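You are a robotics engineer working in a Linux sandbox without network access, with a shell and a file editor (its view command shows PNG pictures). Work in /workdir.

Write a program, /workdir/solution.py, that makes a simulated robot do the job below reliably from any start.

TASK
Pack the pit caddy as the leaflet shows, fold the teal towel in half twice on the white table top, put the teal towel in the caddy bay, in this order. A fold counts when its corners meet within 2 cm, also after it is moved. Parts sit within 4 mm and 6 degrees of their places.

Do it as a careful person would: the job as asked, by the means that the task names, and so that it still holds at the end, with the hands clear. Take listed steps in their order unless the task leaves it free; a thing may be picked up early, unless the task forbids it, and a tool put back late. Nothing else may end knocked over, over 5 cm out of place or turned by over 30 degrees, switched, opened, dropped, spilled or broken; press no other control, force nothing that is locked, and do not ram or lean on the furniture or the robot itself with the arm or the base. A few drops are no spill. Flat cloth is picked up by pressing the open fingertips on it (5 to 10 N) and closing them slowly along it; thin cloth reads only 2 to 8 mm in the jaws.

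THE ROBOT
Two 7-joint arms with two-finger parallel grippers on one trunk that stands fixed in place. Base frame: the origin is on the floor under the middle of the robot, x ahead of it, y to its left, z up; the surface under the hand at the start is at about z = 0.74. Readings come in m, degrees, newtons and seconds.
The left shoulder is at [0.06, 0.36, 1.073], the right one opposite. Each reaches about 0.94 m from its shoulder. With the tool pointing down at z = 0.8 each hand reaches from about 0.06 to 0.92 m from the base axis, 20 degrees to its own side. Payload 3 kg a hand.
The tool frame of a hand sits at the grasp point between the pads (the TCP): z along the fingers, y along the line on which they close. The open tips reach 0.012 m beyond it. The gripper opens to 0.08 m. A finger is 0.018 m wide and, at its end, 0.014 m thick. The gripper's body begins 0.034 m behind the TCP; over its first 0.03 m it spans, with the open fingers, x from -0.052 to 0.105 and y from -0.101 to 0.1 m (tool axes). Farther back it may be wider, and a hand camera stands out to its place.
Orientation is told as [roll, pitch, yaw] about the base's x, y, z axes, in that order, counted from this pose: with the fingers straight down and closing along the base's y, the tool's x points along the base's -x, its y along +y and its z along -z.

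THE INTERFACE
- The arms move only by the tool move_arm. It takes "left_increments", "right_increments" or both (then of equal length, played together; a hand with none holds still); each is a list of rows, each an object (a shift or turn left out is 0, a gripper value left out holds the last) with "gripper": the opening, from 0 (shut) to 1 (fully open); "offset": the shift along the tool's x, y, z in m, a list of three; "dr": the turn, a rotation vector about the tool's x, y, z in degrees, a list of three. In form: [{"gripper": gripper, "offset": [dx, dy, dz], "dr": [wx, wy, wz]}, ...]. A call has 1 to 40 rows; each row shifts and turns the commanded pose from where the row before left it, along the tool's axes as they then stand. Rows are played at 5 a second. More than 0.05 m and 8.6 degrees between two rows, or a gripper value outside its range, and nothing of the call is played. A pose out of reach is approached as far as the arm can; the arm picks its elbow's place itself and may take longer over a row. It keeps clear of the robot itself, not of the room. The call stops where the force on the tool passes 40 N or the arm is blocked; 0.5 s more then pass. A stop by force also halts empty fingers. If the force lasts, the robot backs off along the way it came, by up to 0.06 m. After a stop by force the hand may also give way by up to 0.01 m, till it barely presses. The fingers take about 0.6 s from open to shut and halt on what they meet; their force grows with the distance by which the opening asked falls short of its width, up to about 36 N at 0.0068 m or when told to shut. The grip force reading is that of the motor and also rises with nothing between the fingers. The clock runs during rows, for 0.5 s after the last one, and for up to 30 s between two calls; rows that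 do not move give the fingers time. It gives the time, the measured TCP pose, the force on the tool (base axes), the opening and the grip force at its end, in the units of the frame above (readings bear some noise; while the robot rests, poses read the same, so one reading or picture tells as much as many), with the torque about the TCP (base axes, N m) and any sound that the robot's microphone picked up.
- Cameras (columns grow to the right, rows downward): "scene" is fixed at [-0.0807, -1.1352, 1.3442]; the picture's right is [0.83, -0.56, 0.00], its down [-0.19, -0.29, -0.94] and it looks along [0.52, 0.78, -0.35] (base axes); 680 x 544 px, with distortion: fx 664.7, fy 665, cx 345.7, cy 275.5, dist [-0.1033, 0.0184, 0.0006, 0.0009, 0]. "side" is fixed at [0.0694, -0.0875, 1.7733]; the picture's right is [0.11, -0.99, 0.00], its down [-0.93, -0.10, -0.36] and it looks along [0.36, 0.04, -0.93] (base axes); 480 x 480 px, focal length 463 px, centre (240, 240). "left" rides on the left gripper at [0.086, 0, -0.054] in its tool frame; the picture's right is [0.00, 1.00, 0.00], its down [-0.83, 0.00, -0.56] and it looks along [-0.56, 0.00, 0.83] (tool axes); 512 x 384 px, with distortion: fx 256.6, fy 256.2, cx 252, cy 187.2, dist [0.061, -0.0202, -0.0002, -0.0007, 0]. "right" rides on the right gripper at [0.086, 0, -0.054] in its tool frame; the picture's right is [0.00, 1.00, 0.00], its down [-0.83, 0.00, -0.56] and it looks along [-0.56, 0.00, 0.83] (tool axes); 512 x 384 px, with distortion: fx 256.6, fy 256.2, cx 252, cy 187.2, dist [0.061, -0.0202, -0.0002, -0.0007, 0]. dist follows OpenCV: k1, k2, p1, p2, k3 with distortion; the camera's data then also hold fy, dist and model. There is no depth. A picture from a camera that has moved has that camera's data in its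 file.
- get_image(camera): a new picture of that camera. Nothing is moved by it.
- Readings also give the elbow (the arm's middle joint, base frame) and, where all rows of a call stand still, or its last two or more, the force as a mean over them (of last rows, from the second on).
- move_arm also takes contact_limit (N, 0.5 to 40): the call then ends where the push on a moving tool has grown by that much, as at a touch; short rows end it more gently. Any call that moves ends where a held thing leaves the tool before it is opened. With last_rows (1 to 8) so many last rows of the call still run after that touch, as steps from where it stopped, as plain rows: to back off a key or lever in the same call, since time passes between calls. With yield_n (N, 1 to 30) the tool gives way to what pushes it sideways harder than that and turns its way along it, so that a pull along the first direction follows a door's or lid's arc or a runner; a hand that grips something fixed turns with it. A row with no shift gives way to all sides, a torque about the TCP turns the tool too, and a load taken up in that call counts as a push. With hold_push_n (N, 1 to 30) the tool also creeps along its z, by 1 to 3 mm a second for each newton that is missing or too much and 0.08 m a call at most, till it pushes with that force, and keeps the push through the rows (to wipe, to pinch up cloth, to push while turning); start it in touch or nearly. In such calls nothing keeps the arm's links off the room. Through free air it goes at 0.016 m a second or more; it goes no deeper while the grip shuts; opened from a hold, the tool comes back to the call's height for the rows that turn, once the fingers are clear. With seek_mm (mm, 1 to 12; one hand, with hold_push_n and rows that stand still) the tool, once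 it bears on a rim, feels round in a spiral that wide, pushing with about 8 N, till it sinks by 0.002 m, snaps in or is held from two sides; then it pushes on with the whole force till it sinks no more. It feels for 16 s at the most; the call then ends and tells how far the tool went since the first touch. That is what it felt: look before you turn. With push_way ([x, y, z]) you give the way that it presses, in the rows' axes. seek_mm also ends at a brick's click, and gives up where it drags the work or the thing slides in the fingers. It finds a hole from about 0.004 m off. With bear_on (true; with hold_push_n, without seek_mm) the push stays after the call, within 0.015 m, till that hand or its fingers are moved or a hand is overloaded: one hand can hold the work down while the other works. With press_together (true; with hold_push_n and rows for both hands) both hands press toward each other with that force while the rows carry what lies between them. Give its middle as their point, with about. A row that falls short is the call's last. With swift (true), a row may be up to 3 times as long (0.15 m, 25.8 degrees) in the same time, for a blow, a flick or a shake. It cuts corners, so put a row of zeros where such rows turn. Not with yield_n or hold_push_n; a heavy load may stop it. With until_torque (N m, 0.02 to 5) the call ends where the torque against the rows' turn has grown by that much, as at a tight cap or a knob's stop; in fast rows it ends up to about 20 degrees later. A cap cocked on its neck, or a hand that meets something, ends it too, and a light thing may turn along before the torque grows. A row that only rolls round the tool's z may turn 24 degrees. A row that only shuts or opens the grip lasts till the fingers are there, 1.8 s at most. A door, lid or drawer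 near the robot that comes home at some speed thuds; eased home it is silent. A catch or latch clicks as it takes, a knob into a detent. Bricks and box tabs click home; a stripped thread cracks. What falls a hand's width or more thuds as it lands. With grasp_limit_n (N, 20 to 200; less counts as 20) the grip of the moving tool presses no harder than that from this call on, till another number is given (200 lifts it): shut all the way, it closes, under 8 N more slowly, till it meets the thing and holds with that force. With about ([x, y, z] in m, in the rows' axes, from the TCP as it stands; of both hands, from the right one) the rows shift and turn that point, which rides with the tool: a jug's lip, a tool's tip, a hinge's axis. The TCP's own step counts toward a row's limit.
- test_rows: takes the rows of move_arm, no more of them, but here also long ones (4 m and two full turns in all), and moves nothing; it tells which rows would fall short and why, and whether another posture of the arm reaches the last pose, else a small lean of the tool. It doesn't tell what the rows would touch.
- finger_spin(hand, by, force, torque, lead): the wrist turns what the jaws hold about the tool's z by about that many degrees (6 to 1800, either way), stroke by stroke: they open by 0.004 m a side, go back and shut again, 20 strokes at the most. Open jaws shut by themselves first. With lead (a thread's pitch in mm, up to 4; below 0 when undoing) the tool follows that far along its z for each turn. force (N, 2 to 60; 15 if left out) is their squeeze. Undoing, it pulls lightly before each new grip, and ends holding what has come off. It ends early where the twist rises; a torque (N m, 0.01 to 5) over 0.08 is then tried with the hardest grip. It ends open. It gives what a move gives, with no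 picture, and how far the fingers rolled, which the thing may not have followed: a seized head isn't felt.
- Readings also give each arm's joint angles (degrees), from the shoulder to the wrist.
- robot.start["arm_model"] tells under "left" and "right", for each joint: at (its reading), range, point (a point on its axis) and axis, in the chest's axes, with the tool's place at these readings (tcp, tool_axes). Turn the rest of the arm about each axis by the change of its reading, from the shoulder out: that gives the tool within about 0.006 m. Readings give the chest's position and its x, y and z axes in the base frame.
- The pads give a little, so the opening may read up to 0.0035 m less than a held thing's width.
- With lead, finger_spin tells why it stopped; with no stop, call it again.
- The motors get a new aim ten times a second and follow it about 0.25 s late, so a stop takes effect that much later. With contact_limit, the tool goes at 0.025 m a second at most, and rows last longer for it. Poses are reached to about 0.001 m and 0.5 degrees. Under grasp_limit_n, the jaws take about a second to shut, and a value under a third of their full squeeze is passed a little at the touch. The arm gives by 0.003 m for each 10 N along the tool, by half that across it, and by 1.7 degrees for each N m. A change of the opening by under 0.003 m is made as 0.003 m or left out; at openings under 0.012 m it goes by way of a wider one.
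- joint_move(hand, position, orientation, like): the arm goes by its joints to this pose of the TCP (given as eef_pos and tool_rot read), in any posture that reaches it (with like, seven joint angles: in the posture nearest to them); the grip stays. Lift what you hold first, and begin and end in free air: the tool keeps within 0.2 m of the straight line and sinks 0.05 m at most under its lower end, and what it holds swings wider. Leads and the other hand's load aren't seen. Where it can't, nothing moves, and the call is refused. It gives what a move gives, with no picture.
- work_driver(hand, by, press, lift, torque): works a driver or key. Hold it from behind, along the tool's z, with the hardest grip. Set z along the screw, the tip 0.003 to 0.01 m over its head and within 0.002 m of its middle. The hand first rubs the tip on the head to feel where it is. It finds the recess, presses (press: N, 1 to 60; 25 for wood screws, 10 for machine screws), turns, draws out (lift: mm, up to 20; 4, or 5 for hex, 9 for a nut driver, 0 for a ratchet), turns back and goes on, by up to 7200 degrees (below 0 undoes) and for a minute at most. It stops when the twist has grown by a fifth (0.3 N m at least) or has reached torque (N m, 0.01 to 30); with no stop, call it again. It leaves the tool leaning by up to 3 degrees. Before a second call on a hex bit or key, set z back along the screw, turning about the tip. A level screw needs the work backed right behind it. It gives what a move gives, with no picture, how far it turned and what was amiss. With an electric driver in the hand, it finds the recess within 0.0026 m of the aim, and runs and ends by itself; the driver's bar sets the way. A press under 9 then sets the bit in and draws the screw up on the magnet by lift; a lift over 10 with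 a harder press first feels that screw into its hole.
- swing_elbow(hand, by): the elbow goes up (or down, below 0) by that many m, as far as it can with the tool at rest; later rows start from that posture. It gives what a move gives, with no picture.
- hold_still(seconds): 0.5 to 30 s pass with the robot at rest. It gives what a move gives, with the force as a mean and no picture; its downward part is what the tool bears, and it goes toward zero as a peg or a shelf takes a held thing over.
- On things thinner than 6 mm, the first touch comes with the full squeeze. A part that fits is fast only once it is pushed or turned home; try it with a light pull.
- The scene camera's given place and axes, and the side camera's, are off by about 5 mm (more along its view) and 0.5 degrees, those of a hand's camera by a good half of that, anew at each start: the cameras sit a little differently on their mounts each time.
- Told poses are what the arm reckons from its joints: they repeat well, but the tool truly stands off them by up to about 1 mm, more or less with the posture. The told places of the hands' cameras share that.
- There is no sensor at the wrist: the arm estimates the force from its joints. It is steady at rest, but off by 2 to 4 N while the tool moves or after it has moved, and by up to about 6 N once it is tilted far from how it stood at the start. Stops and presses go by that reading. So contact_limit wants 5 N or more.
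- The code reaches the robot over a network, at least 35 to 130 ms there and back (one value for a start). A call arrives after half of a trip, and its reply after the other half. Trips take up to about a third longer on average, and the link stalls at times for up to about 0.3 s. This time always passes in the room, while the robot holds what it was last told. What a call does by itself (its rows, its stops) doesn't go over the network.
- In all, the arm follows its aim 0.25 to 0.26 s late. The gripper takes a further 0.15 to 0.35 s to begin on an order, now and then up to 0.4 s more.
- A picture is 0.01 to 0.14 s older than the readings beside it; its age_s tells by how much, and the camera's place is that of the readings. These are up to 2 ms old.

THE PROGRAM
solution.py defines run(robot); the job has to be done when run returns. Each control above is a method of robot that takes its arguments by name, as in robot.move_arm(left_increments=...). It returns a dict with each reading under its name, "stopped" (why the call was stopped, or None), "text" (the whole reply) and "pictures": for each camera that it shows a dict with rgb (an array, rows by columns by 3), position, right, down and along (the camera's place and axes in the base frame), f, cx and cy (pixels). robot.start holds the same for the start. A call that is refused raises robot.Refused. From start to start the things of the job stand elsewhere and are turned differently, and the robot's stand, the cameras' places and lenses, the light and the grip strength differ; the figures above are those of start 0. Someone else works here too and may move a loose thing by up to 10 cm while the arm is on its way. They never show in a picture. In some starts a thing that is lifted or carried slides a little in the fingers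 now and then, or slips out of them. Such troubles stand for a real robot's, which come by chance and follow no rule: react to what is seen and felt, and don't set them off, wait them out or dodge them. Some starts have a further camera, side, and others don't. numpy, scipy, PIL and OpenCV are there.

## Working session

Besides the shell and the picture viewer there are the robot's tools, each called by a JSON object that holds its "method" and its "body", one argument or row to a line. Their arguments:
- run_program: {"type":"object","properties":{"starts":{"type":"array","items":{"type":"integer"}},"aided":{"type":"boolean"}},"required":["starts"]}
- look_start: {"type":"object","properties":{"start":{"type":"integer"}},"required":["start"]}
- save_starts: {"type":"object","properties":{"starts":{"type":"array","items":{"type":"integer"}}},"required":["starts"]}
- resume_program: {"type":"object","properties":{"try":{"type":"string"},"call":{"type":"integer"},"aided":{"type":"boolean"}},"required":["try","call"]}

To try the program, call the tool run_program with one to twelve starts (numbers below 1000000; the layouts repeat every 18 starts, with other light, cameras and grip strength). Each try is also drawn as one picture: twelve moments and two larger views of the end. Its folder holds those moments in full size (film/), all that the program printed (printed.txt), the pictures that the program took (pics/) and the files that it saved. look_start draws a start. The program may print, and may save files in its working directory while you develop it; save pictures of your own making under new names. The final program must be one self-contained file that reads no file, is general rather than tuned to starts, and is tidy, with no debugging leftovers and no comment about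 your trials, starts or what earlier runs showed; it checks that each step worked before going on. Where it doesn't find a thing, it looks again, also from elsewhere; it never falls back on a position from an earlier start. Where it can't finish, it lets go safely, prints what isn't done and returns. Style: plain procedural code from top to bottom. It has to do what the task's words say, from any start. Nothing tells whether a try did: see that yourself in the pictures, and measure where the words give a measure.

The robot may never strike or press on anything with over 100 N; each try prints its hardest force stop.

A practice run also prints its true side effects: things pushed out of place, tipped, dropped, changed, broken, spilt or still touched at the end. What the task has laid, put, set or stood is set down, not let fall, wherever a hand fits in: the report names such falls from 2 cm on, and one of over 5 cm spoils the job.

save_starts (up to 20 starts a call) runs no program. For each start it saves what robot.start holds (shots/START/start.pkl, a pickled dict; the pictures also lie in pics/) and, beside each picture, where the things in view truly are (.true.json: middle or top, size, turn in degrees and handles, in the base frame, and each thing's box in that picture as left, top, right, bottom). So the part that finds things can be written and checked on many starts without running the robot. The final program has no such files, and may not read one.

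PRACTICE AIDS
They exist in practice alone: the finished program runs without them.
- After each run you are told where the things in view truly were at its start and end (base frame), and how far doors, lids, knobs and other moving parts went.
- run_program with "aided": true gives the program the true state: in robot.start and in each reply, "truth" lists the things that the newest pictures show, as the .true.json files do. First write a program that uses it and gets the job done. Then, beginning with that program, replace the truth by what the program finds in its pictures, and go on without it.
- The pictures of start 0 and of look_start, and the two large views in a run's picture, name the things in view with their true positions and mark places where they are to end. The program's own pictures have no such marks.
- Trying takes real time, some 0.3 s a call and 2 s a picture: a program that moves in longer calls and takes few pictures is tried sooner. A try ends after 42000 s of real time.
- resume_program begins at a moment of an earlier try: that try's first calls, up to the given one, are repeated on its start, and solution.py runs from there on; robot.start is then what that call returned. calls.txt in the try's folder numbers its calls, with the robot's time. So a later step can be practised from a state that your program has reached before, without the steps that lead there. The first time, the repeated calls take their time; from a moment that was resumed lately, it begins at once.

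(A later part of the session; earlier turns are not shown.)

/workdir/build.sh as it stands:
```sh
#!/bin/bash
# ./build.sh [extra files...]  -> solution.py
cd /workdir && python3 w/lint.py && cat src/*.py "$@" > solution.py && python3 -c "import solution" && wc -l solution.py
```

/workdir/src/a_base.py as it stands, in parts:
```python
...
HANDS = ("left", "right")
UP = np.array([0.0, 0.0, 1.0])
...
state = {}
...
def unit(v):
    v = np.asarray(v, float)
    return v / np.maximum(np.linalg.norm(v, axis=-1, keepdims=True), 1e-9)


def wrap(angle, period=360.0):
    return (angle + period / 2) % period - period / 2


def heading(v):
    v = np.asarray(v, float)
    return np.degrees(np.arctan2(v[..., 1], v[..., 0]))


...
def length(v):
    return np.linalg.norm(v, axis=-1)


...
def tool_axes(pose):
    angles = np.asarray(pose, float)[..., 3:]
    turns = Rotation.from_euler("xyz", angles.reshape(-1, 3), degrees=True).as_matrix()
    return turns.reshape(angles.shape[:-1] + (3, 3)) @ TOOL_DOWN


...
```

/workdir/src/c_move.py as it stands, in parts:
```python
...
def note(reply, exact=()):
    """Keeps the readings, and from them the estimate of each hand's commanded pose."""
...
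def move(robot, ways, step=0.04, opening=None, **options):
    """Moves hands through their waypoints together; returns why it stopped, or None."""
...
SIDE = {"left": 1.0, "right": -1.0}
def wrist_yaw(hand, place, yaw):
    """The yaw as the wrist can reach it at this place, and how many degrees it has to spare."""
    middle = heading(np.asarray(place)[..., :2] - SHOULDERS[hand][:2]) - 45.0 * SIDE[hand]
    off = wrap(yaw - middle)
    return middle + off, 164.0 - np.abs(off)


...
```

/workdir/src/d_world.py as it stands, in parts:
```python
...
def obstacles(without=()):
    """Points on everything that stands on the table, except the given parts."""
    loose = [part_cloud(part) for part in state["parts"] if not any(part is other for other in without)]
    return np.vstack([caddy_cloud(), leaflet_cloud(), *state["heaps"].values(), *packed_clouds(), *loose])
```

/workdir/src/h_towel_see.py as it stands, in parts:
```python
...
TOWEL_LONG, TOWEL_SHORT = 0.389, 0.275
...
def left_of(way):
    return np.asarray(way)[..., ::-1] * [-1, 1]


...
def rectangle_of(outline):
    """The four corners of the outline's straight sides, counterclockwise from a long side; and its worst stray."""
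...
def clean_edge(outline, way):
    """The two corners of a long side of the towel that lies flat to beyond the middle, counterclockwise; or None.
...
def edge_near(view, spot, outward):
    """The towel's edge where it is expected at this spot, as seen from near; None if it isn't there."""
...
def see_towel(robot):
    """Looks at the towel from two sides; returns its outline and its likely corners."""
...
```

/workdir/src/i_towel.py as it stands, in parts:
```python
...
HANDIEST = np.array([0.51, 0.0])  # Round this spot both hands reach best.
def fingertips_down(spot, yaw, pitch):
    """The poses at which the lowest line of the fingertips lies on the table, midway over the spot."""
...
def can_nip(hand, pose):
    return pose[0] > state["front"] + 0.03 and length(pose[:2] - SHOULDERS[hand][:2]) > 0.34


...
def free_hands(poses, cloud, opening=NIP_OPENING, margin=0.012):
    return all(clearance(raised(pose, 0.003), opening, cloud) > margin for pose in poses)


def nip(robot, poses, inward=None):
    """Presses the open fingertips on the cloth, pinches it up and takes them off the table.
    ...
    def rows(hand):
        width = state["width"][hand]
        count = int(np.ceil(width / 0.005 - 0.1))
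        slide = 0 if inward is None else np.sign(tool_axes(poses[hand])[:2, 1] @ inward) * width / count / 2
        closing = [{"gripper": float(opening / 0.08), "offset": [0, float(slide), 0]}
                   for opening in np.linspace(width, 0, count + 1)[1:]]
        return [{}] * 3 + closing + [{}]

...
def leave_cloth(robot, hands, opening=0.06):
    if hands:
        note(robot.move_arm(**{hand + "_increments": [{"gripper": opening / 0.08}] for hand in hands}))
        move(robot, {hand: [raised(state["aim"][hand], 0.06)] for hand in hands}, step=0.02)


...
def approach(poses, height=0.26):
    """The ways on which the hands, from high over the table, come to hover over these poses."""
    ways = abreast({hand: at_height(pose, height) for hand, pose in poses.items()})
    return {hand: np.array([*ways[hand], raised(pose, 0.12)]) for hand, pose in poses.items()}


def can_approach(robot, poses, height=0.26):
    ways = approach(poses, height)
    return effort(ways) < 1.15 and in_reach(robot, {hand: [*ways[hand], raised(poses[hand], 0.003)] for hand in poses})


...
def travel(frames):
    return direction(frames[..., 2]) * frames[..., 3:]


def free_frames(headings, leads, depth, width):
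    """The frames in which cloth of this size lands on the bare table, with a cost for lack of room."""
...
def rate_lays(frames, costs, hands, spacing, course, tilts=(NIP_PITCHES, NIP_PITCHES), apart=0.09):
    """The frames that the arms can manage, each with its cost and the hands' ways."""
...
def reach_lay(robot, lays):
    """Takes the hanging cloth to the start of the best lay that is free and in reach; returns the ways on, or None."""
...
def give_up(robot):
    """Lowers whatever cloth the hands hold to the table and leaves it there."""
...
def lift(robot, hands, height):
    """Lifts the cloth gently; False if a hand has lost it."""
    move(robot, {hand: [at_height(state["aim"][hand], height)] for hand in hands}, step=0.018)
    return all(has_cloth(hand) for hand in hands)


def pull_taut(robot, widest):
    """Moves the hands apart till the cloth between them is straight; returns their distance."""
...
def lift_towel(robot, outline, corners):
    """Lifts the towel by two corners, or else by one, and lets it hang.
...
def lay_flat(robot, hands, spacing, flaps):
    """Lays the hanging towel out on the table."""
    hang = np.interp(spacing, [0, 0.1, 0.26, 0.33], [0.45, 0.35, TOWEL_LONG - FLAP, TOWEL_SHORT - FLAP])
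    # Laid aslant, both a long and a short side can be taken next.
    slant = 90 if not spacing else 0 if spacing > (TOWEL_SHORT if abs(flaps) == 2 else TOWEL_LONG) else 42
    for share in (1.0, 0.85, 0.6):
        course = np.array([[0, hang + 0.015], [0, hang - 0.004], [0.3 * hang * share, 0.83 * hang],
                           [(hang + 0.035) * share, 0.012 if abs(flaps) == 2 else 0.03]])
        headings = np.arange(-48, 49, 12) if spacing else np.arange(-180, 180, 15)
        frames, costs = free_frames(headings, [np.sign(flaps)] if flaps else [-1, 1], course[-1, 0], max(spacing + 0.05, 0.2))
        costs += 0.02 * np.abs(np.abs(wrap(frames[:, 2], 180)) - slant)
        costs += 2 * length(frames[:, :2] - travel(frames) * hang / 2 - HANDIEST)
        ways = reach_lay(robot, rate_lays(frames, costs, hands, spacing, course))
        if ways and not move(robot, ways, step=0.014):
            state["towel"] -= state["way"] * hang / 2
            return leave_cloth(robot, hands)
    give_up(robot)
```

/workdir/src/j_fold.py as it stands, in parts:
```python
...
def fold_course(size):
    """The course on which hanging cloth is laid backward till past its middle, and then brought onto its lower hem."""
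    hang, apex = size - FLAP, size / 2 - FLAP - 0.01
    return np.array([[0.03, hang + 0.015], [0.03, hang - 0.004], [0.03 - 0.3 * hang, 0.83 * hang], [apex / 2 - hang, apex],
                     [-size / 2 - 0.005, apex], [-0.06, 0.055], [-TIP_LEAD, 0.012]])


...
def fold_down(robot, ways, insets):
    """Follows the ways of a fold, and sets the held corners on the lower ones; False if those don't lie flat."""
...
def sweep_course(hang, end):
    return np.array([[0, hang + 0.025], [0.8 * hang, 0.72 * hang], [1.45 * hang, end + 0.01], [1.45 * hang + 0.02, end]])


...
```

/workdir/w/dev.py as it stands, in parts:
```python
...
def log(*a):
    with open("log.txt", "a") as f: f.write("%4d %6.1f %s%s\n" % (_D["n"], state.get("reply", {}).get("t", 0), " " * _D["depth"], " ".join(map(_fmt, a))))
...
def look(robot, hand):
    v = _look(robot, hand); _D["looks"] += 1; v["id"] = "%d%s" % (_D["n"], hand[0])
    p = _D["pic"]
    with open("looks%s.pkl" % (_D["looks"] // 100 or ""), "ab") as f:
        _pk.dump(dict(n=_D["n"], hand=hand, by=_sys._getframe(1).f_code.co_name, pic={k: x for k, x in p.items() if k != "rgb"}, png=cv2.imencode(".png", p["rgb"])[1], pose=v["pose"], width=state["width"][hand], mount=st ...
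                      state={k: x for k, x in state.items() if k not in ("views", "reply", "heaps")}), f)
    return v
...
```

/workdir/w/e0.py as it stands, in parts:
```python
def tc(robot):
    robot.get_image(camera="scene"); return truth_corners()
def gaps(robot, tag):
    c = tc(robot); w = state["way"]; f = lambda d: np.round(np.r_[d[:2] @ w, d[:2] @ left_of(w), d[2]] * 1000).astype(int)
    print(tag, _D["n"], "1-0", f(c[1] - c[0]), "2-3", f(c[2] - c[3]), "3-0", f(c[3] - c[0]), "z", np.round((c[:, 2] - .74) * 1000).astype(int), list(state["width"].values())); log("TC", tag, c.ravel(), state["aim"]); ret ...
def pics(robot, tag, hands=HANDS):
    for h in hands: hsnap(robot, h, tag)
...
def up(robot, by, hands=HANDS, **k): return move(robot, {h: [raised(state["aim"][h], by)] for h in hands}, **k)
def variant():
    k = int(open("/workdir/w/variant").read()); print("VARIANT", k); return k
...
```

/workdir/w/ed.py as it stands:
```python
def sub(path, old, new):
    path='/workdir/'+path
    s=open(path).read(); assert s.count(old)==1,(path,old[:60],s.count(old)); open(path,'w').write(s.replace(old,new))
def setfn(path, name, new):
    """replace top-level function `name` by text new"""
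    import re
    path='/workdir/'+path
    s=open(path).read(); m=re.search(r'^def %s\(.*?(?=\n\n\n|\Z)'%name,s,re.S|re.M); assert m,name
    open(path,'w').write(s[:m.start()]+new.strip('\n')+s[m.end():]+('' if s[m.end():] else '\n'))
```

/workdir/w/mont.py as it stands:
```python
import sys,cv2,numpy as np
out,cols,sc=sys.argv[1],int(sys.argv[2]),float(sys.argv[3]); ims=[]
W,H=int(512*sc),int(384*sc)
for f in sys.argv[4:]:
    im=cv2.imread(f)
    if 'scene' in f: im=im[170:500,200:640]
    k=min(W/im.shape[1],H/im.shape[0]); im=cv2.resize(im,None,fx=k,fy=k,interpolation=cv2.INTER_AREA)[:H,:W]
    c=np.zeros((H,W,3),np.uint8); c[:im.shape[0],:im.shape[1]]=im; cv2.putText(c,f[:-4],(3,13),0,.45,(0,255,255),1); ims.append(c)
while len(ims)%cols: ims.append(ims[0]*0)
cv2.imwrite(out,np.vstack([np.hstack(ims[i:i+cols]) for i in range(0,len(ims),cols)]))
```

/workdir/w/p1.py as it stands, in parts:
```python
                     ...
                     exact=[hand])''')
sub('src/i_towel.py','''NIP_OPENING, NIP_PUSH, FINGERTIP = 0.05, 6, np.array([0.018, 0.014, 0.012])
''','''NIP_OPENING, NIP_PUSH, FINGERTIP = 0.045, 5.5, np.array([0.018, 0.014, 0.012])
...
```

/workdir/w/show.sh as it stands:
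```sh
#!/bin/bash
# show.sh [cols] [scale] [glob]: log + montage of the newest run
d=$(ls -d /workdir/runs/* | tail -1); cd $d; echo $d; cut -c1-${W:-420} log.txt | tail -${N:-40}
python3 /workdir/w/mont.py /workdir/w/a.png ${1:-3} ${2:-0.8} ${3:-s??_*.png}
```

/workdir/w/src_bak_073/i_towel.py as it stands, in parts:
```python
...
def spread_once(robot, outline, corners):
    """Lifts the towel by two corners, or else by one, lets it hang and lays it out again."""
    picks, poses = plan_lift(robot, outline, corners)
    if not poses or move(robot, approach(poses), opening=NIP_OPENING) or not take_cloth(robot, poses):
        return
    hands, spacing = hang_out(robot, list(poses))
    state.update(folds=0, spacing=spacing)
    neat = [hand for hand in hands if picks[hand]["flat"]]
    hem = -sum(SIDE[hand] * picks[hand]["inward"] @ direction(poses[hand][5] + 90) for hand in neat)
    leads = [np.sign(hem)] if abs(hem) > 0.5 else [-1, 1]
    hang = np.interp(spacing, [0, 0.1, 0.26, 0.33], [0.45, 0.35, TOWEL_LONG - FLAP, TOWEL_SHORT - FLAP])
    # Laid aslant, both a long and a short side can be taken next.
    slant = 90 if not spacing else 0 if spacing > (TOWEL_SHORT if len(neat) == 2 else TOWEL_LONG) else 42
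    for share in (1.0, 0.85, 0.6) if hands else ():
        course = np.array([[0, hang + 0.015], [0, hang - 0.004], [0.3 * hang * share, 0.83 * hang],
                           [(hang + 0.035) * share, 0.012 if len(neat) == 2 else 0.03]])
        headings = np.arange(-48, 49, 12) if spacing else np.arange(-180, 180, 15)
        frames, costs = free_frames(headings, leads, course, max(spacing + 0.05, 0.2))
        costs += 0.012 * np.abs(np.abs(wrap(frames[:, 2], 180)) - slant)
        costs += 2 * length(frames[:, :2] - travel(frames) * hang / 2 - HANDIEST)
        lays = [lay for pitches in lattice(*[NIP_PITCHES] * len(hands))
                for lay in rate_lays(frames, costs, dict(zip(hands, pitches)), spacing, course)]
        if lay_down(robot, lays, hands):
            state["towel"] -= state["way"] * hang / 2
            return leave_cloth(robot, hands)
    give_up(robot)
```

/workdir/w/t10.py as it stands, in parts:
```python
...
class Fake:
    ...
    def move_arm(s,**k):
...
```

View /workdir/w/b.png

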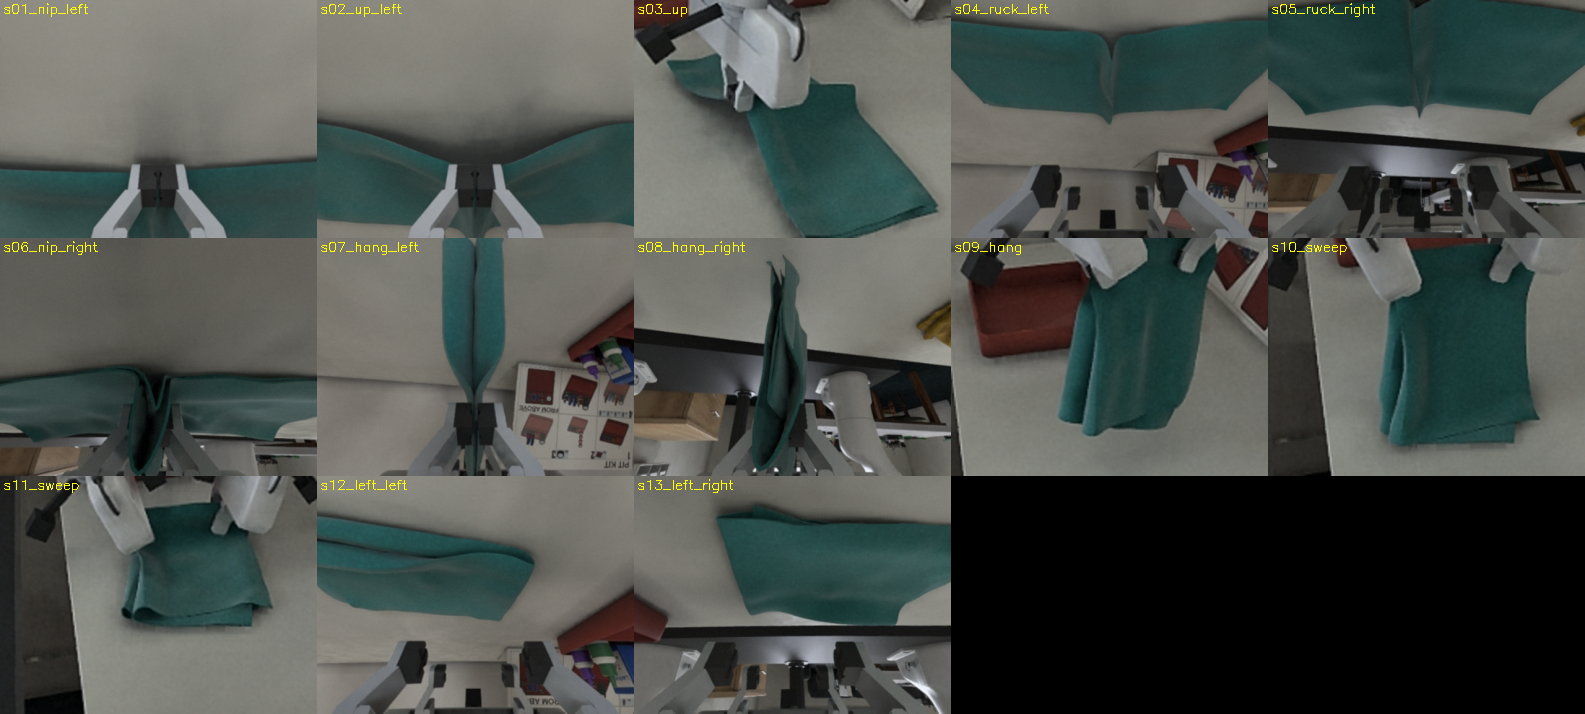

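View /workdir/w/a.png

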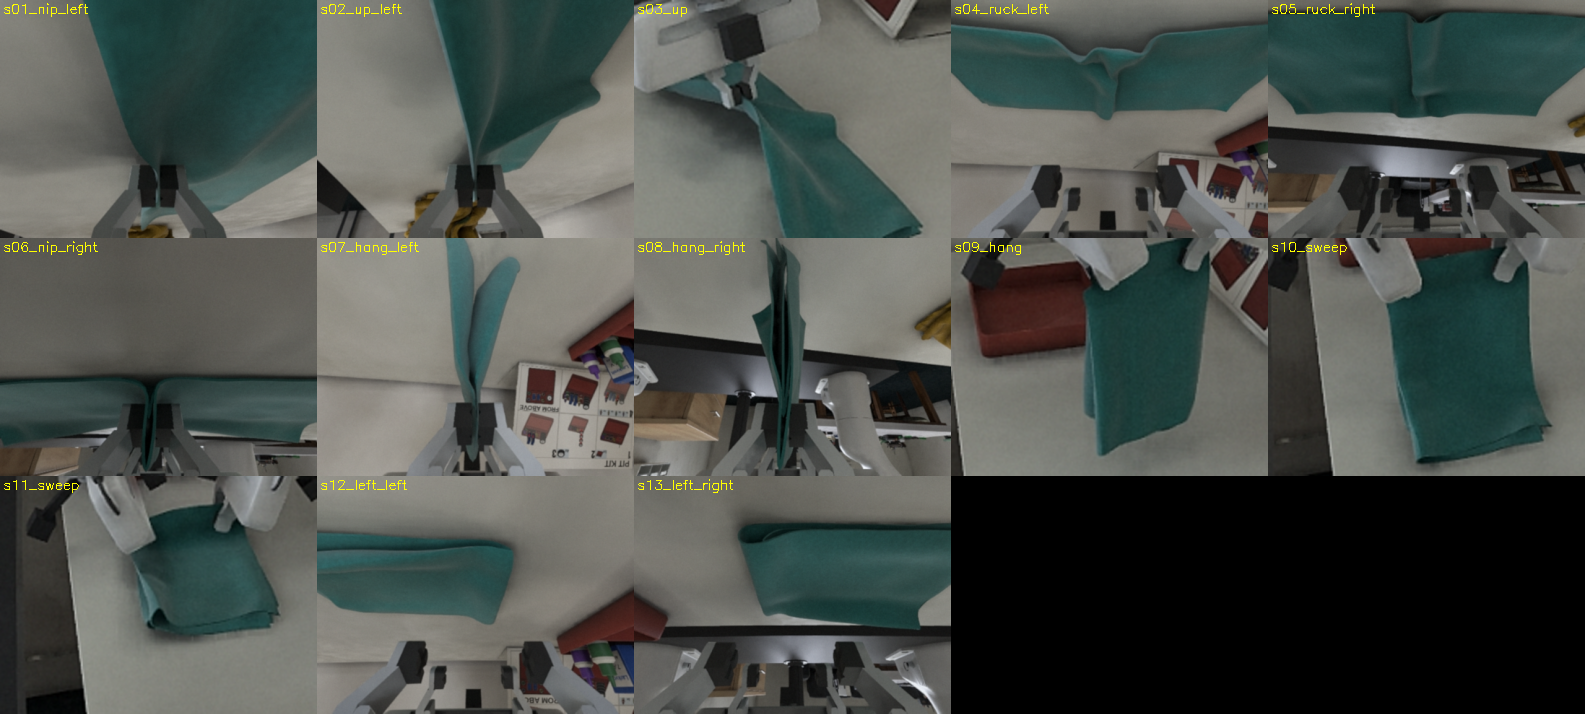

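```bash
cd /workdir
cd w; cat >> e0.py <<'E'
def unpinch(robot, over=.008, to=.055, push=4):
    way = np.r_[state["way"], 0, 0, 0, 0]
    move(robot, {h: [state["aim"][h] - over * way - .008 * np.eye(6)[2]] for h in HANDS}, step=.005)
    n = 7; rows = {}
    for h in HANDS:
        s = np.sign(tool_axes(state["aim"][h])[:2, 1] @ state["way"]); ws = np.linspace(.013, to, n)
        rows[h + "_increments"] = [{}] * 3 + [{"gripper": float(w / .08), "offset": [0, float(s * d / 2), 0]} for w, d in zip(ws, np.diff(np.r_[.002, ws]))]
    down = unit(sum(-UP @ tool_axes(state["aim"][h]) for h in HANDS))
    note(robot.move_arm(**rows, hold_push_n=push, push_way=down.tolist()), exact=HANDS); up(robot, .06, step=.02)
def flat_corners(o):
    c, stray = rectangle_of(o); s = length(np.roll(c, -1, 0) - c); log("FLAT", (s * 1000).round(), stray)
    return c if stray < .025 and np.abs(s - [TOWEL_LONG, TOWEL_SHORT] * 2).max() < .04 else None
def centre_lift(robot, o, W=.045, pitch=-15):
    e = clean_edge(o, state["way"])
    if e is None: return False
    first, second = e; inward = left_of(unit(second - first)); ends = dict(zip(HANDS, sorted(e, key=lambda end: -end[1]))); across = unit(ends["left"] - ends["right"]); onward = np.sign(-left_of(across) @ inward)
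    def pose_at(hand, edge, pitch):
        spot = edge - SIDE[hand] * across * 0.012
        return fingertips_down(spot, wrist_yaw(hand, spot, heading(across) - 90 - 90 * SIDE[hand])[0], pitch)
    depth = TOWEL_SHORT / 2 - .004
    for pitches in ((pitch, pitch), (12, pitch), (pitch, 12), (12, 12)):
        poses = {h: pose_at(h, ends[h] + depth * inward, p) for h, p in zip(HANDS, pitches)}
        if free_hands(poses.values(), obstacles()) and all(can_nip(h, p) for h, p in poses.items()) and can_approach(robot, poses): break
    else: return False
    move(robot, approach(poses), opening=W)
    for h, p in zip(HANDS, pitches):
        view, outward = look(robot, h), SIDE[h] * across
        edge, base = edge_near(view, ends[h] + depth * inward, outward), edge_near(view, ends[h] - 0.03 * outward, -inward)
        if edge is None or base is None: return False
        poses[h] = pose_at(h, edge + 0.7 * inward * ((base - ends[h]) @ inward), p)
    state["way"] = inward; c0 = gaps(robot, "flat")
    if not nip(robot, poses): leave_cloth(robot, HANDS); return True
    c1 = tc(robot); print("moved", np.round(1000 * (c1 - c0)[:, :2] @ inward), pitches)
    lift(robot, HANDS, .185); spacing = pull_taut(robot, TOWEL_LONG); gaps(robot, "hang")
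    course = sweep_course(TOWEL_SHORT / 2 - 0.02, 0.012); frames, costs = free_frames(np.arange(-20, 21, 10), [onward], course[-1, 0], TOWEL_LONG + 0.02); costs += 2 * length(frames[:, :2] - travel(frames) * .1 - HANDIEST)
    ways = reach_lay(robot, rate_lays(frames, costs, HANDS, spacing, course, [[p] for p in pitches]))
    if not ways: give_up(robot); return True
    move(robot, ways, step=.014); leave_cloth(robot, HANDS); gaps(robot, "CENTRE"); state.update(folds=1, towel=state["towel"] - 0.05 * state["way"]); return True
E
cat > e1.py <<'E'
CKPT = 174
TIP_LEAD = .030
def experiment(robot):
    state.update(way=state["_way"], folds=1, released=[np.array([.31, .11]), np.array([.4, -.28])])
    for k in range(7):
        o, cs = see_towel(robot)
        if state["folds"] == 0 and centre_lift(robot, o): continue
        if state["folds"] == 1:
            for c in cs: c["score"] *= 1 if c["inward"] @ state["way"] > 0 else .2
        hands, spacing, flaps = lift_towel(robot, o, cs); print("hang", spacing, flaps)
        if k > 3 and abs(flaps) == 2 and spacing > .34:
            frames, costs = free_frames(np.arange(-20, 21, 10), [np.sign(flaps)], TOWEL_SHORT / 2 + 0.02, TOWEL_LONG + 0.02); costs += 2 * length(frames[:, :2] - HANDIEST)
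            ways = reach_lay(robot, rate_lays(frames, costs, HANDS, spacing, fold_course(TOWEL_SHORT)))
            if ways and fold_down(robot, ways, dict.fromkeys(HANDS, (TOWEL_LONG - spacing) / 2)):
                gaps(robot, "down"); unpinch(robot); gaps(robot, "FORWARD"); pics(robot, "left"); state.update(folds=1, way=-state["way"], released=[]); continue
            lift(robot, HANDS, .3)
        if hands: lay_flat(robot, hands, min(spacing, .388), flaps)
E
python3 - <<'E'
from ed import *
sub('src/i_towel.py','costs += 0.012 * np.abs(np.abs(wrap(frames[:, 2], 180)) - slant)','costs += 0.02 * np.abs(np.abs(wrap(frames[:, 2], 180)) - slant)')
E
cd ..;  ./build.sh w/dev.py w/exp.py w/e0.py w/e1.py | tail -1
```

```text
2489 solution.py
```

{"method": "resume_program", "body": {
  "try": "074_start27",
  "call": 560,
  "aided": true
}}

```text
start 27: the program ran to its end; ended at 1187 s after 200 calls; force stops 0; side effects: none; picture: runs/082_start27/film.png
truly, at the start (base frame, m): white dish wheel middle [0.271, 0.147, 0.752], turned -86.0 degrees; white dish wheel middle [0.394, 0.13, 0.752], turned -109.0 degrees; white dish wheel middle [0.595, 0.062, 0.752], turned -1.0 degrees; white dish wheel middle [0.485, 0.068, 0.752], turned -14.0 degrees; red oil bottle middle [0.324, 0.05, 0.784], turned 107.0 degrees; yellow oil bottle middle [0.343, -0.082, 0.784], turned -135.0 degrees; green oil bottle middle [0.599, 0.227, 0.784], turned -31.0 degrees; purple oil bottle middle [0.398, 0.052, 0.784], turned -70.0 degrees; short race pack middle [0.519, -0.044, 0.788], turned -52.0 degrees; short race pack middle [0.424, -0.026, 0.788], turned -128.0 degrees; teal towel middle [0.687, -0.143, 0.761], its own corners [[0.659, -0.113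, 0.741], [0.605, -0.196, 0.743], [0.79, -0.18, 0.741], [0.752, -0.027, 0.754]], 25% lying open; white table top top [0.55, -0.1, 0.74], turned -90.0 degrees; caddy bay top [0.358, 0.33, 0.744], turned -90.0 degrees; pit caddy middle [0.41, 0.33, 0.799], turned -90.0 degrees; leaflet middle [0.736, 0.327, 0.873], turned -90.0 degrees
truly, at the end (base frame, m): white dish wheel middle [0.503, 0.417, 0.806], turned -85.0 degrees; white dish wheel middle [0.503, 0.418, 0.831], turned 103.0 degrees; white dish wheel middle [0.503, 0.418, 0.781], turned 159.0 degrees; white dish wheel middle [0.503, 0.418, 0.756], turned -143.0 degrees; red oil bottle middle [0.477, 0.358, 0.788], turned 37.0 degrees; yellow oil bottle middle [0.529, 0.358, 0.788], turned 171.0 degrees; green oil bottle middle [0.478, 0.228, 0.788], turned -1.0 degrees; purple oil bottle middle [0.529, 0.228, 0.788], turned -104.0 degrees; short race pack middle [0.503, 0.272, 0.792], turned -90.0 degrees; short race pack middle [0.503, 0.314, 0.792], turned -90.0 degrees; teal towel middle [0.573, -0.127, 0.742], its own corners [[0.597, -0.335, 0.748], [0.584, -0.327, 0.751], [0.446, 0.04, 0.741], [0.444, 0.029, 0.741]], 51% lying open; white table top top [0.55, -0.1, 0.74], turned -90.0 degrees; caddy bay top [0.357, 0.33, 0.744], turned -90.0 degrees; pit caddy middle [0.409, 0.33, 0.799], turned -90.0 degrees; leaflet middle [0.736, 0.327, 0.873], turned -90.0 degrees; yellow club t-shirt middle [0.425, -0.458, 0.776], its own corners (two of the hem, then the upper outer ends) [[0.346, -0.458, 0.742], [0.417, -0.447, 0.742], [0.472, -0.55, 0.741], [0.37, -0.375, 0.741]], the middle of its top edge [0.506, -0.47, 0.745], 19% lying open
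hang 0.3785002113605751 2.0
flat 37 1-0 [246   3   0] 2-3 [271  -3   6] 3-0 [ -3 389  -2] z [3 3 7 1] [0.0448, 0.0451]
moved [ 20.  -4. -21.  17.] (-15, -15)
hang 46 1-0 [ 7 -1  6] 2-3 [17 -6  2] 3-0 [  1 392  -1] z [53 59 54 52] [0.0025, 0.0025]
CENTRE 52 1-0 [ 2  0 -3] 2-3 [ 6  0 -1] 3-0 [ -6 393  -7] z [9 6 1 2] [0.0599, 0.0602]
hang 0.35430001411233386 -2.0
flat 89 1-0 [-266   -4   -9] 2-3 [-260  -20   -1] 3-0 [  -7 -373   -5] z [10  1  4  5] [0.0451, 0.0445]
moved [-18.  17.  18. -11.] (-15, -15)
hang 98 1-0 [-12  -7   8] 2-3 [-8 -8 -3] 3-0 [  -9 -390    0] z [52 60 49 52] [0.0028, 0.0025]
CENTRE 104 1-0 [-1 -9  1] 2-3 [-1 -6  4] 3-0 [  -1 -394    1] z [1 2 6 2] [0.0596, 0.0605]
hang 0.3837000130310136 2.0
down 133 1-0 [-37  -5  17] 2-3 [-25 -10  28] 3-0 [ 14 384   5] z [ 1 18 34  6] [0.0017, 0.0025]
FORWARD 137 1-0 [-27  -9   2] 2-3 [ 30 -23   4] 3-0 [ 21 386   3] z [1 3 8 4] [0.0552, 0.0554]
hang 0.3802018937354205 1.0
flat 183 1-0 [229  11  -4] 2-3 [243   2   4] 3-0 [ -5 395  -4] z [5 1 5 1] [0.0451, 0.0448]
moved [ 47. -11.   6.  20.] (-15, -15)
hang 192 1-0 [ -1  14 -20] 2-3 [ 8  9 -2] 3-0 [  8 396 -23] z [76 56 51 53] [0.0025, 0.0025]
CENTRE 200 1-0 [-9 12  3] 2-3 [ 6 10  0] 3-0 [-19 394  -7] z [ 8 11  1  1] [0.0605, 0.0605]
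```

```bash
cd /workdir; N=0 w/show.sh 5 0.62
```

```text
/workdir/runs/082_start27
```

View /workdir/w/a.png

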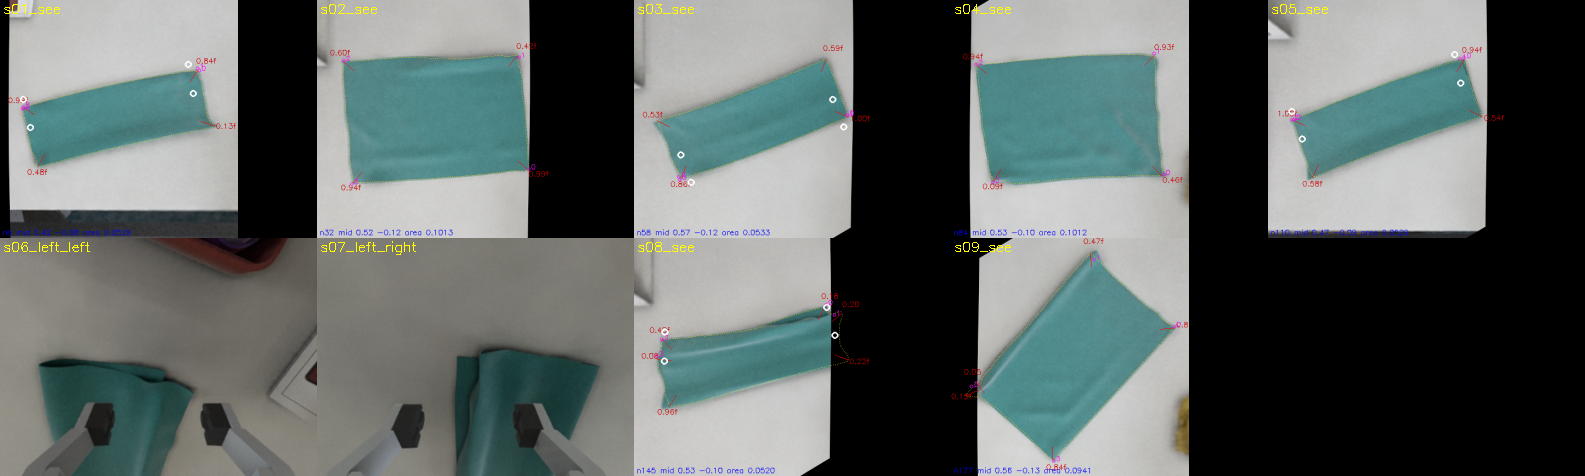

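```bash
cd /workdir; wc -l src/*.py; cat src/j_fold.py
```

```text
    80 src/a_base.py
   201 src/b_cam.py
   179 src/c_move.py
   100 src/d_world.py
   280 src/e_find.py
   131 src/f_survey.py
   349 src/g_pack.py
   240 src/h_towel_see.py
   320 src/i_towel.py
   236 src/j_fold.py
    13 src/y_run.py
  2129 total


# ---------------------------------------------------------------- folding the towel

# The towel after each fold: its size along the fold and across it, and how ragged its outline may be.
STRIP = (TOWEL_LONG + 0.003, TOWEL_SHORT / 2, 0.0095)
PACKET = (TOWEL_SHORT / 2 + 0.002, TOWEL_LONG / 2 + 0.007, 0.0044)
RIDGE_LIFT, RIDGE_REACH, RIDGE_TIPS, RIDGE_SLOPE = 0.085, 0.108, 0.05, 17
GATE = np.array([BAY[0], -CADDY_HALF[1] - 0.065])
SCOOP_OPENING, SCOOP_ROLL = 0.03, 7
TIP_LEAD = 0.013  # A corner that is let go comes to lie this far ahead of the fingers.


def fold_course(size):
    """The course on which hanging cloth is laid backward till past its middle, and then brought onto its lower hem."""
    hang, apex = size - FLAP, size / 2 - FLAP - 0.01
    return np.array([[0.03, hang + 0.015], [0.03, hang - 0.004], [0.03 - 0.3 * hang, 0.83 * hang], [apex / 2 - hang, apex],
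                     [-size / 2 - 0.005, apex], [-0.06, 0.055], [-TIP_LEAD, 0.012]])


def corner_near(view, spot, inward):
    """The square corner that lies near this spot and opens this way; None if there is none."""
    outline = towel_outline([view], spot - 0.09, spot + 0.09)
    return next((corner["tip"] for corner in ([] if outline is None else corners_of(outline, [view]))
                 if corner["square"] and corner["inward"] @ inward > 0.92 and length(corner["tip"] - spot) < 0.055), None)


def fold_down(robot, ways, insets):
    """Follows the ways of a fold, and sets the held corners on the lower ones; False if those don't lie flat."""
    if move(robot, {hand: way[:-1] for hand, way in ways.items()}, step=0.012):
        return False
    onward, across = state["way"], unit((ways["left"] - ways["right"])[-1, :2])
    spots = {hand: ways[hand][-1, :2] + TIP_LEAD * onward + SIDE[hand] * insets[hand] * across for hand in HANDS}
    seen = {hand: corner_near(look(robot, hand), spots[hand], -unit(onward + SIDE[hand] * across)) for hand in HANDS}
    if any(corner is None for corner in seen.values()):
        return False
    misses = {hand: seen[hand] - spots[hand] for hand in HANDS}
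    wider = (misses["left"] - misses["right"]) @ across
    shifts = {hand: np.r_[misses[hand] - SIDE[hand] * across * max(wider - 0.006, 0) / 2, 0, 0, 0, 0] for hand in HANDS}
    return not move(robot, {hand: ways[hand][-2:] + shifts[hand] for hand in HANDS}, step=0.01)


def fold_along(robot, spacing, lead):
    """Folds the towel that hangs by a long side; False if it still hangs."""
    frames, costs = free_frames(np.arange(-50, 51, 10), [lead], TOWEL_SHORT / 2 + 0.02, TOWEL_LONG + 0.02)
    costs += 2 * length(frames[:, :2] - travel(frames) * TOWEL_SHORT / 4 - HANDIEST)
    ways = reach_lay(robot, rate_lays(frames, costs, HANDS, spacing, fold_course(TOWEL_SHORT)))
    if ways and fold_down(robot, ways, dict.fromkeys(HANDS, (TOWEL_LONG - spacing) / 2)):
        leave_cloth(robot, HANDS)
        state.update(folds=1, towel=state["towel"] - 0.06 * state["way"], way=-state["way"])
        return True
    lift(robot, HANDS, SAFE_HEIGHT)
    return False


def sweep_course(hang, end):
    return np.array([[0, hang + 0.025], [0.8 * hang, 0.72 * hang], [1.45 * hang, end + 0.01], [1.45 * hang + 0.02, end]])


def ridge_ways(first, loop, outward):
    """The poses for the second fold: one hand pinches the loop and lifts it, the other takes the ridge that rises."""
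    second, out = OTHER[first], np.concatenate([outward, np.zeros(outward.shape[:-1] + (4,))], -1)
    pinch = fingertips_down(loop + 0.004 * outward, wrist_yaw(first, loop, heading(-outward))[0], -15)
    take = raised(fingertips_down(loop - RIDGE_REACH * outward,
                                  wrist_yaw(second, loop, heading(outward))[0], -33), RIDGE_TIPS)
    lifted = pinch + [0, 0, RIDGE_LIFT, 0, -5, 0]
    return {first: np.stack([pinch, lifted, lifted], -2),
            second: np.stack([raised(take, 0.06) - 0.07 * out, raised(take, 0.04) - 0.04 * out, take], -2)}


def ridge_effort(first, loop, outward):
    crossed = np.maximum(-SIDE[first] * outward[..., 1] - 0.35, 0)
    return np.maximum(effort(ridge_ways(first, loop, outward)), 0.6 + 0.39 * cramped(first, loop)) + 10 * crossed


def packet_lays(pitches, spacing):
    """The ways of laying the second fold so that it points at the end of the caddy's bay."""
    course = sweep_course(TOWEL_LONG / 2 - 0.022, 0.014)
    before, aside, askew, lead = lattice(span(0.07, 0.19, 0.02), span(-0.04, 0.1, 0.02), np.arange(-30, 31, 10), [-1, 1]).T
    way = direction(state["caddy"][2] + 90 + askew)
    ends = in_caddy(GATE)[:2] - way * before[:, None] - left_of(way) * aside[:, None]
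    frames = np.c_[ends, heading(way * lead[:, None]), lead]
    rim = lattice(np.linspace(-course[-1, 0], 0, 4), [-0.08, 0.08])
    room = room_at(ends[:, None] + way[:, None] * rim[:, :1] + left_of(way)[:, None] * rim[:, 1:]).min(axis=1)
    swing = np.abs(frames[:, 2] + 90 - heading(state["aim"]["left"] - state["aim"]["right"]) % 360)
    costs = 0.006 * np.abs(askew) + 0.5 * np.abs(aside) / before + 0.001 * np.abs(wrap(swing)) + 3 * np.abs(before - 0.12)
    fit = (room > 0.01) & (np.abs(frames[:, 2]) < 115) & (np.abs(aside) < 0.6 * before)
    return rate_lays(frames[fit], costs[fit], HANDS, spacing, course, pitches, apart=0.04)


def take_ridge(robot, first, loop, outward):
    """Gets hold of the strip's fold line with both hands and brings it level; False if a hand misses."""
    second, ways = OTHER[first], ridge_ways(first, loop, outward)
    if not nip(robot, {first: ways[first][0]}) or not has_cloth(first, 4) or go(robot, first, ways[first][1], step=0.01):
        return False
    for lower in (0.0, 0.012):
        if go(robot, second, *raised(ways[second][1:], -lower), step=0.025, opening=0.08):
            return False
        note(robot.move_arm(**{second + "_increments": [{"gripper": part} for part in (0.7, 0.45, 0.2, 0.0)]}))
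        if has_cloth(second, 4):
            pivot, pose = state["aim"][first], state["aim"][second]
            tilt = Rotation.from_rotvec(np.r_[left_of(outward), 0] * RIDGE_SLOPE, degrees=True).as_matrix()
            level = pose_from(pivot[:3] + tilt @ (pose[:3] - pivot[:3]), tilt @ tool_axes(pose))
            level[5] = pose[5]
            return not move(robot, {first: [raised(pivot, 0.135)], second: [raised(level, 0.135)]}, step=0.015)
        set_jaws(robot, second, 0.08)
    return False


def fold_across(robot, loop, outward):
    """Folds the strip in half, given the middle of its folded side; False if the arms can't."""
    cloud = obstacles()
    for first in sorted(HANDS, key=lambda hand: ridge_effort(hand, loop, outward)):
        ways = ridge_ways(first, loop, outward)
        lead_in = approach({hand: raised(way[0], 0 if hand == first else -0.1) for hand, way in ways.items()}, 0.17)
        if (ridge_effort(first, loop, outward) < 1.15 and effort(lead_in) < 1.15
                and all(free_hands([*lead_in[hand], *ways[hand]], cloud, 0.08) for hand in HANDS)
                and in_reach(robot, {hand: [*lead_in[hand], *raised(ways[hand], 0.003)] for hand in HANDS})):
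            break
    else:
        return False
    if move(robot, lead_in, opening=NIP_OPENING):
        return True
    seen = edge_near(look(robot, first), loop, outward)
    if seen is None:
        return True
    if take_ridge(robot, first, seen, outward) and all(has_cloth(hand, 4) for hand in HANDS):
        aims = state["aim"]
        lays = packet_lays([[aims[hand][4]] for hand in HANDS], length((aims["left"] - aims["right"])[:2]))
        ways = reach_lay(robot, lays)
        if ways and not move(robot, ways, step=0.014):
            leave_cloth(robot, HANDS)
            state.update(folds=2, towel=state["towel"] - 0.08 * state["way"])
            return True
    give_up(robot)
    return True


def fold_towel(robot):
    """Spreads the towel till it lies flat and folds it twice, starting anew whenever a fold isn't neat."""
    while state["rounds"] < 60:
        state["rounds"] += 1
        outline, corners = see_towel(robot)
        strip = loop_of(outline, state["way"], *STRIP) if state["folds"] == 1 else None
        if strip:
            return
        hands, spacing, flaps = lift_towel(robot, outline, corners)
        long_side = abs(flaps) == 2 and abs(spacing + 0.032 - TOWEL_LONG) < 0.015
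        if hands and not (long_side and fold_along(robot, spacing, np.sign(flaps))):
            lay_flat(robot, hands, spacing, flaps)
    raise Unfinished("the towel could not be folded neatly")


# ---------------------------------------------------------------- putting the towel away

def see_packet(robot):
    """Looks straight down at the folded towel and the caddy; returns the towel's outline, or None."""
    stand_back(robot)
    x, y = state["towel"]
    for ahead in (0.055, 0.11):
        place = np.r_[max(x + ahead, 0.42), (2 * y + state["caddy"][1]) / 3, state["table"] + SAFE_HEIGHT]
        view = look_from(robot, "left", np.r_[place, 0, 25, 0])
        outline = towel_outline([view], *work_area(), height=0.004)
        if outline is not None and follow_caddy(view):
            state["towel"] = centre_of(outline)
            break
    return outline


def draw_packet(robot, loop, outward, course):
    """Scoops up the packet's fold and draws it along a course of places in the caddy's frame and heights.

    Most of the packet stays on what it lies on, which keeps the layers together.
    """
    roll = np.radians(SCOOP_ROLL)
    spots = np.array([in_caddy(spot)[:2] for spot in course[:, :2]])
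    yaws = segment(wrap(heading(outward) - 90), state["caddy"][2], len(course) + 1)[1:]

    def way_for(loop, pitch):
        scoop = fingertips_down(loop + outward * (0.0095 - SCOOP_OPENING / 2), wrap(heading(outward) - 90), pitch)
        scoop += [0, 0, roll * (SCOOP_OPENING / 2 + FINGERTIP[2]), -SCOOP_ROLL, 0, 0]
        scoop[2] += CADDY_FLOOR * (np.abs(caddy_spots(loop)) < CADDY_HALF).all()
        return np.vstack([scoop, fingertips_down(spots, yaws, pitch) + course[:, 2:] * np.eye(6)[2]])

    cloud = obstacles()
    for pitch in sorted((-15, 12, 20), key=lambda pitch: max(effort({"left": way_for(loop, pitch)}), 0.5)):
        way = way_for(loop, pitch)
        if free_hands(way, cloud, SCOOP_OPENING, 0.002) and in_reach(robot, {"left": [raised(way[0], 0.12), *way]}):
            break
    else:
        return False
    if hop(robot, {"left": raised(way[0], 0.12)}, opening=SCOOP_OPENING):
        return False
    loop = edge_near(look(robot, "left"), loop, outward)
    if loop is None:
        return False
    way = way_for(loop, pitch)
    done = nip(robot, {"left": way[0]}, -outward) and has_cloth("left", 4)
    if done:
        way[0] = raised(state["aim"]["left"], 0.01)
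        done = not any(go(robot, "left", *stretch, step=0.012) for stretch in np.array_split(way, 2))
        state["way"] = direction(state["aim"]["left"][5] + 90)
    done = done and has_cloth("left")
    leave_cloth(robot, ["left"], 0.026)
    return done


def stow_towel(robot):
    """Draws the packet up to the bay's end, looks at it again and draws it in; False if it isn't neat."""
    lined_up = False
    for _ in range(7):
        outline = see_packet(robot)
        if outline is None:
            return False
        in_bay = (np.abs(caddy_spots(outline) - BAY) < BAY_HALF + 0.002).all(axis=1)
        packet = loop_of(outline, state["way"], *PACKET[:2], PACKET[2] + 0.003 * in_bay.any())
        if packet is None or in_bay.all():
            return packet is not None
        grip = caddy_spots(packet[0] - 0.02 * packet[1])
        if lined_up:
            over = np.array([[-0.165, 0.07], [-0.14, 0.085], [-0.10, 0.085], [-0.04, 0.055], [0.02, 0.035], [0.086, 0.018]])
            course = np.c_[np.full(len(over), BAY[0]), over][over[:, 0] > min(grip[1] + 0.015, 0.08)]
        else:
            goal = np.r_[GATE[0], max(GATE[1] - 0.02, grip[1] + 0.05)]
            course = np.c_[grip + np.outer([0.25, 0.7, 1], goal - grip), [0.09, 0.05, 0.014]]
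        if draw_packet(robot, *packet, course):
            state["towel"], lined_up = state["aim"]["left"][:2] - 0.08 * state["way"], True
    raise Unfinished("the folded towel could not be put into the bay")


def pack_towel(robot):
    chart_table(robot)
    fold_towel(robot)
    while not stow_towel(robot):
        state["folds"] = 0
        fold_towel(robot)
```

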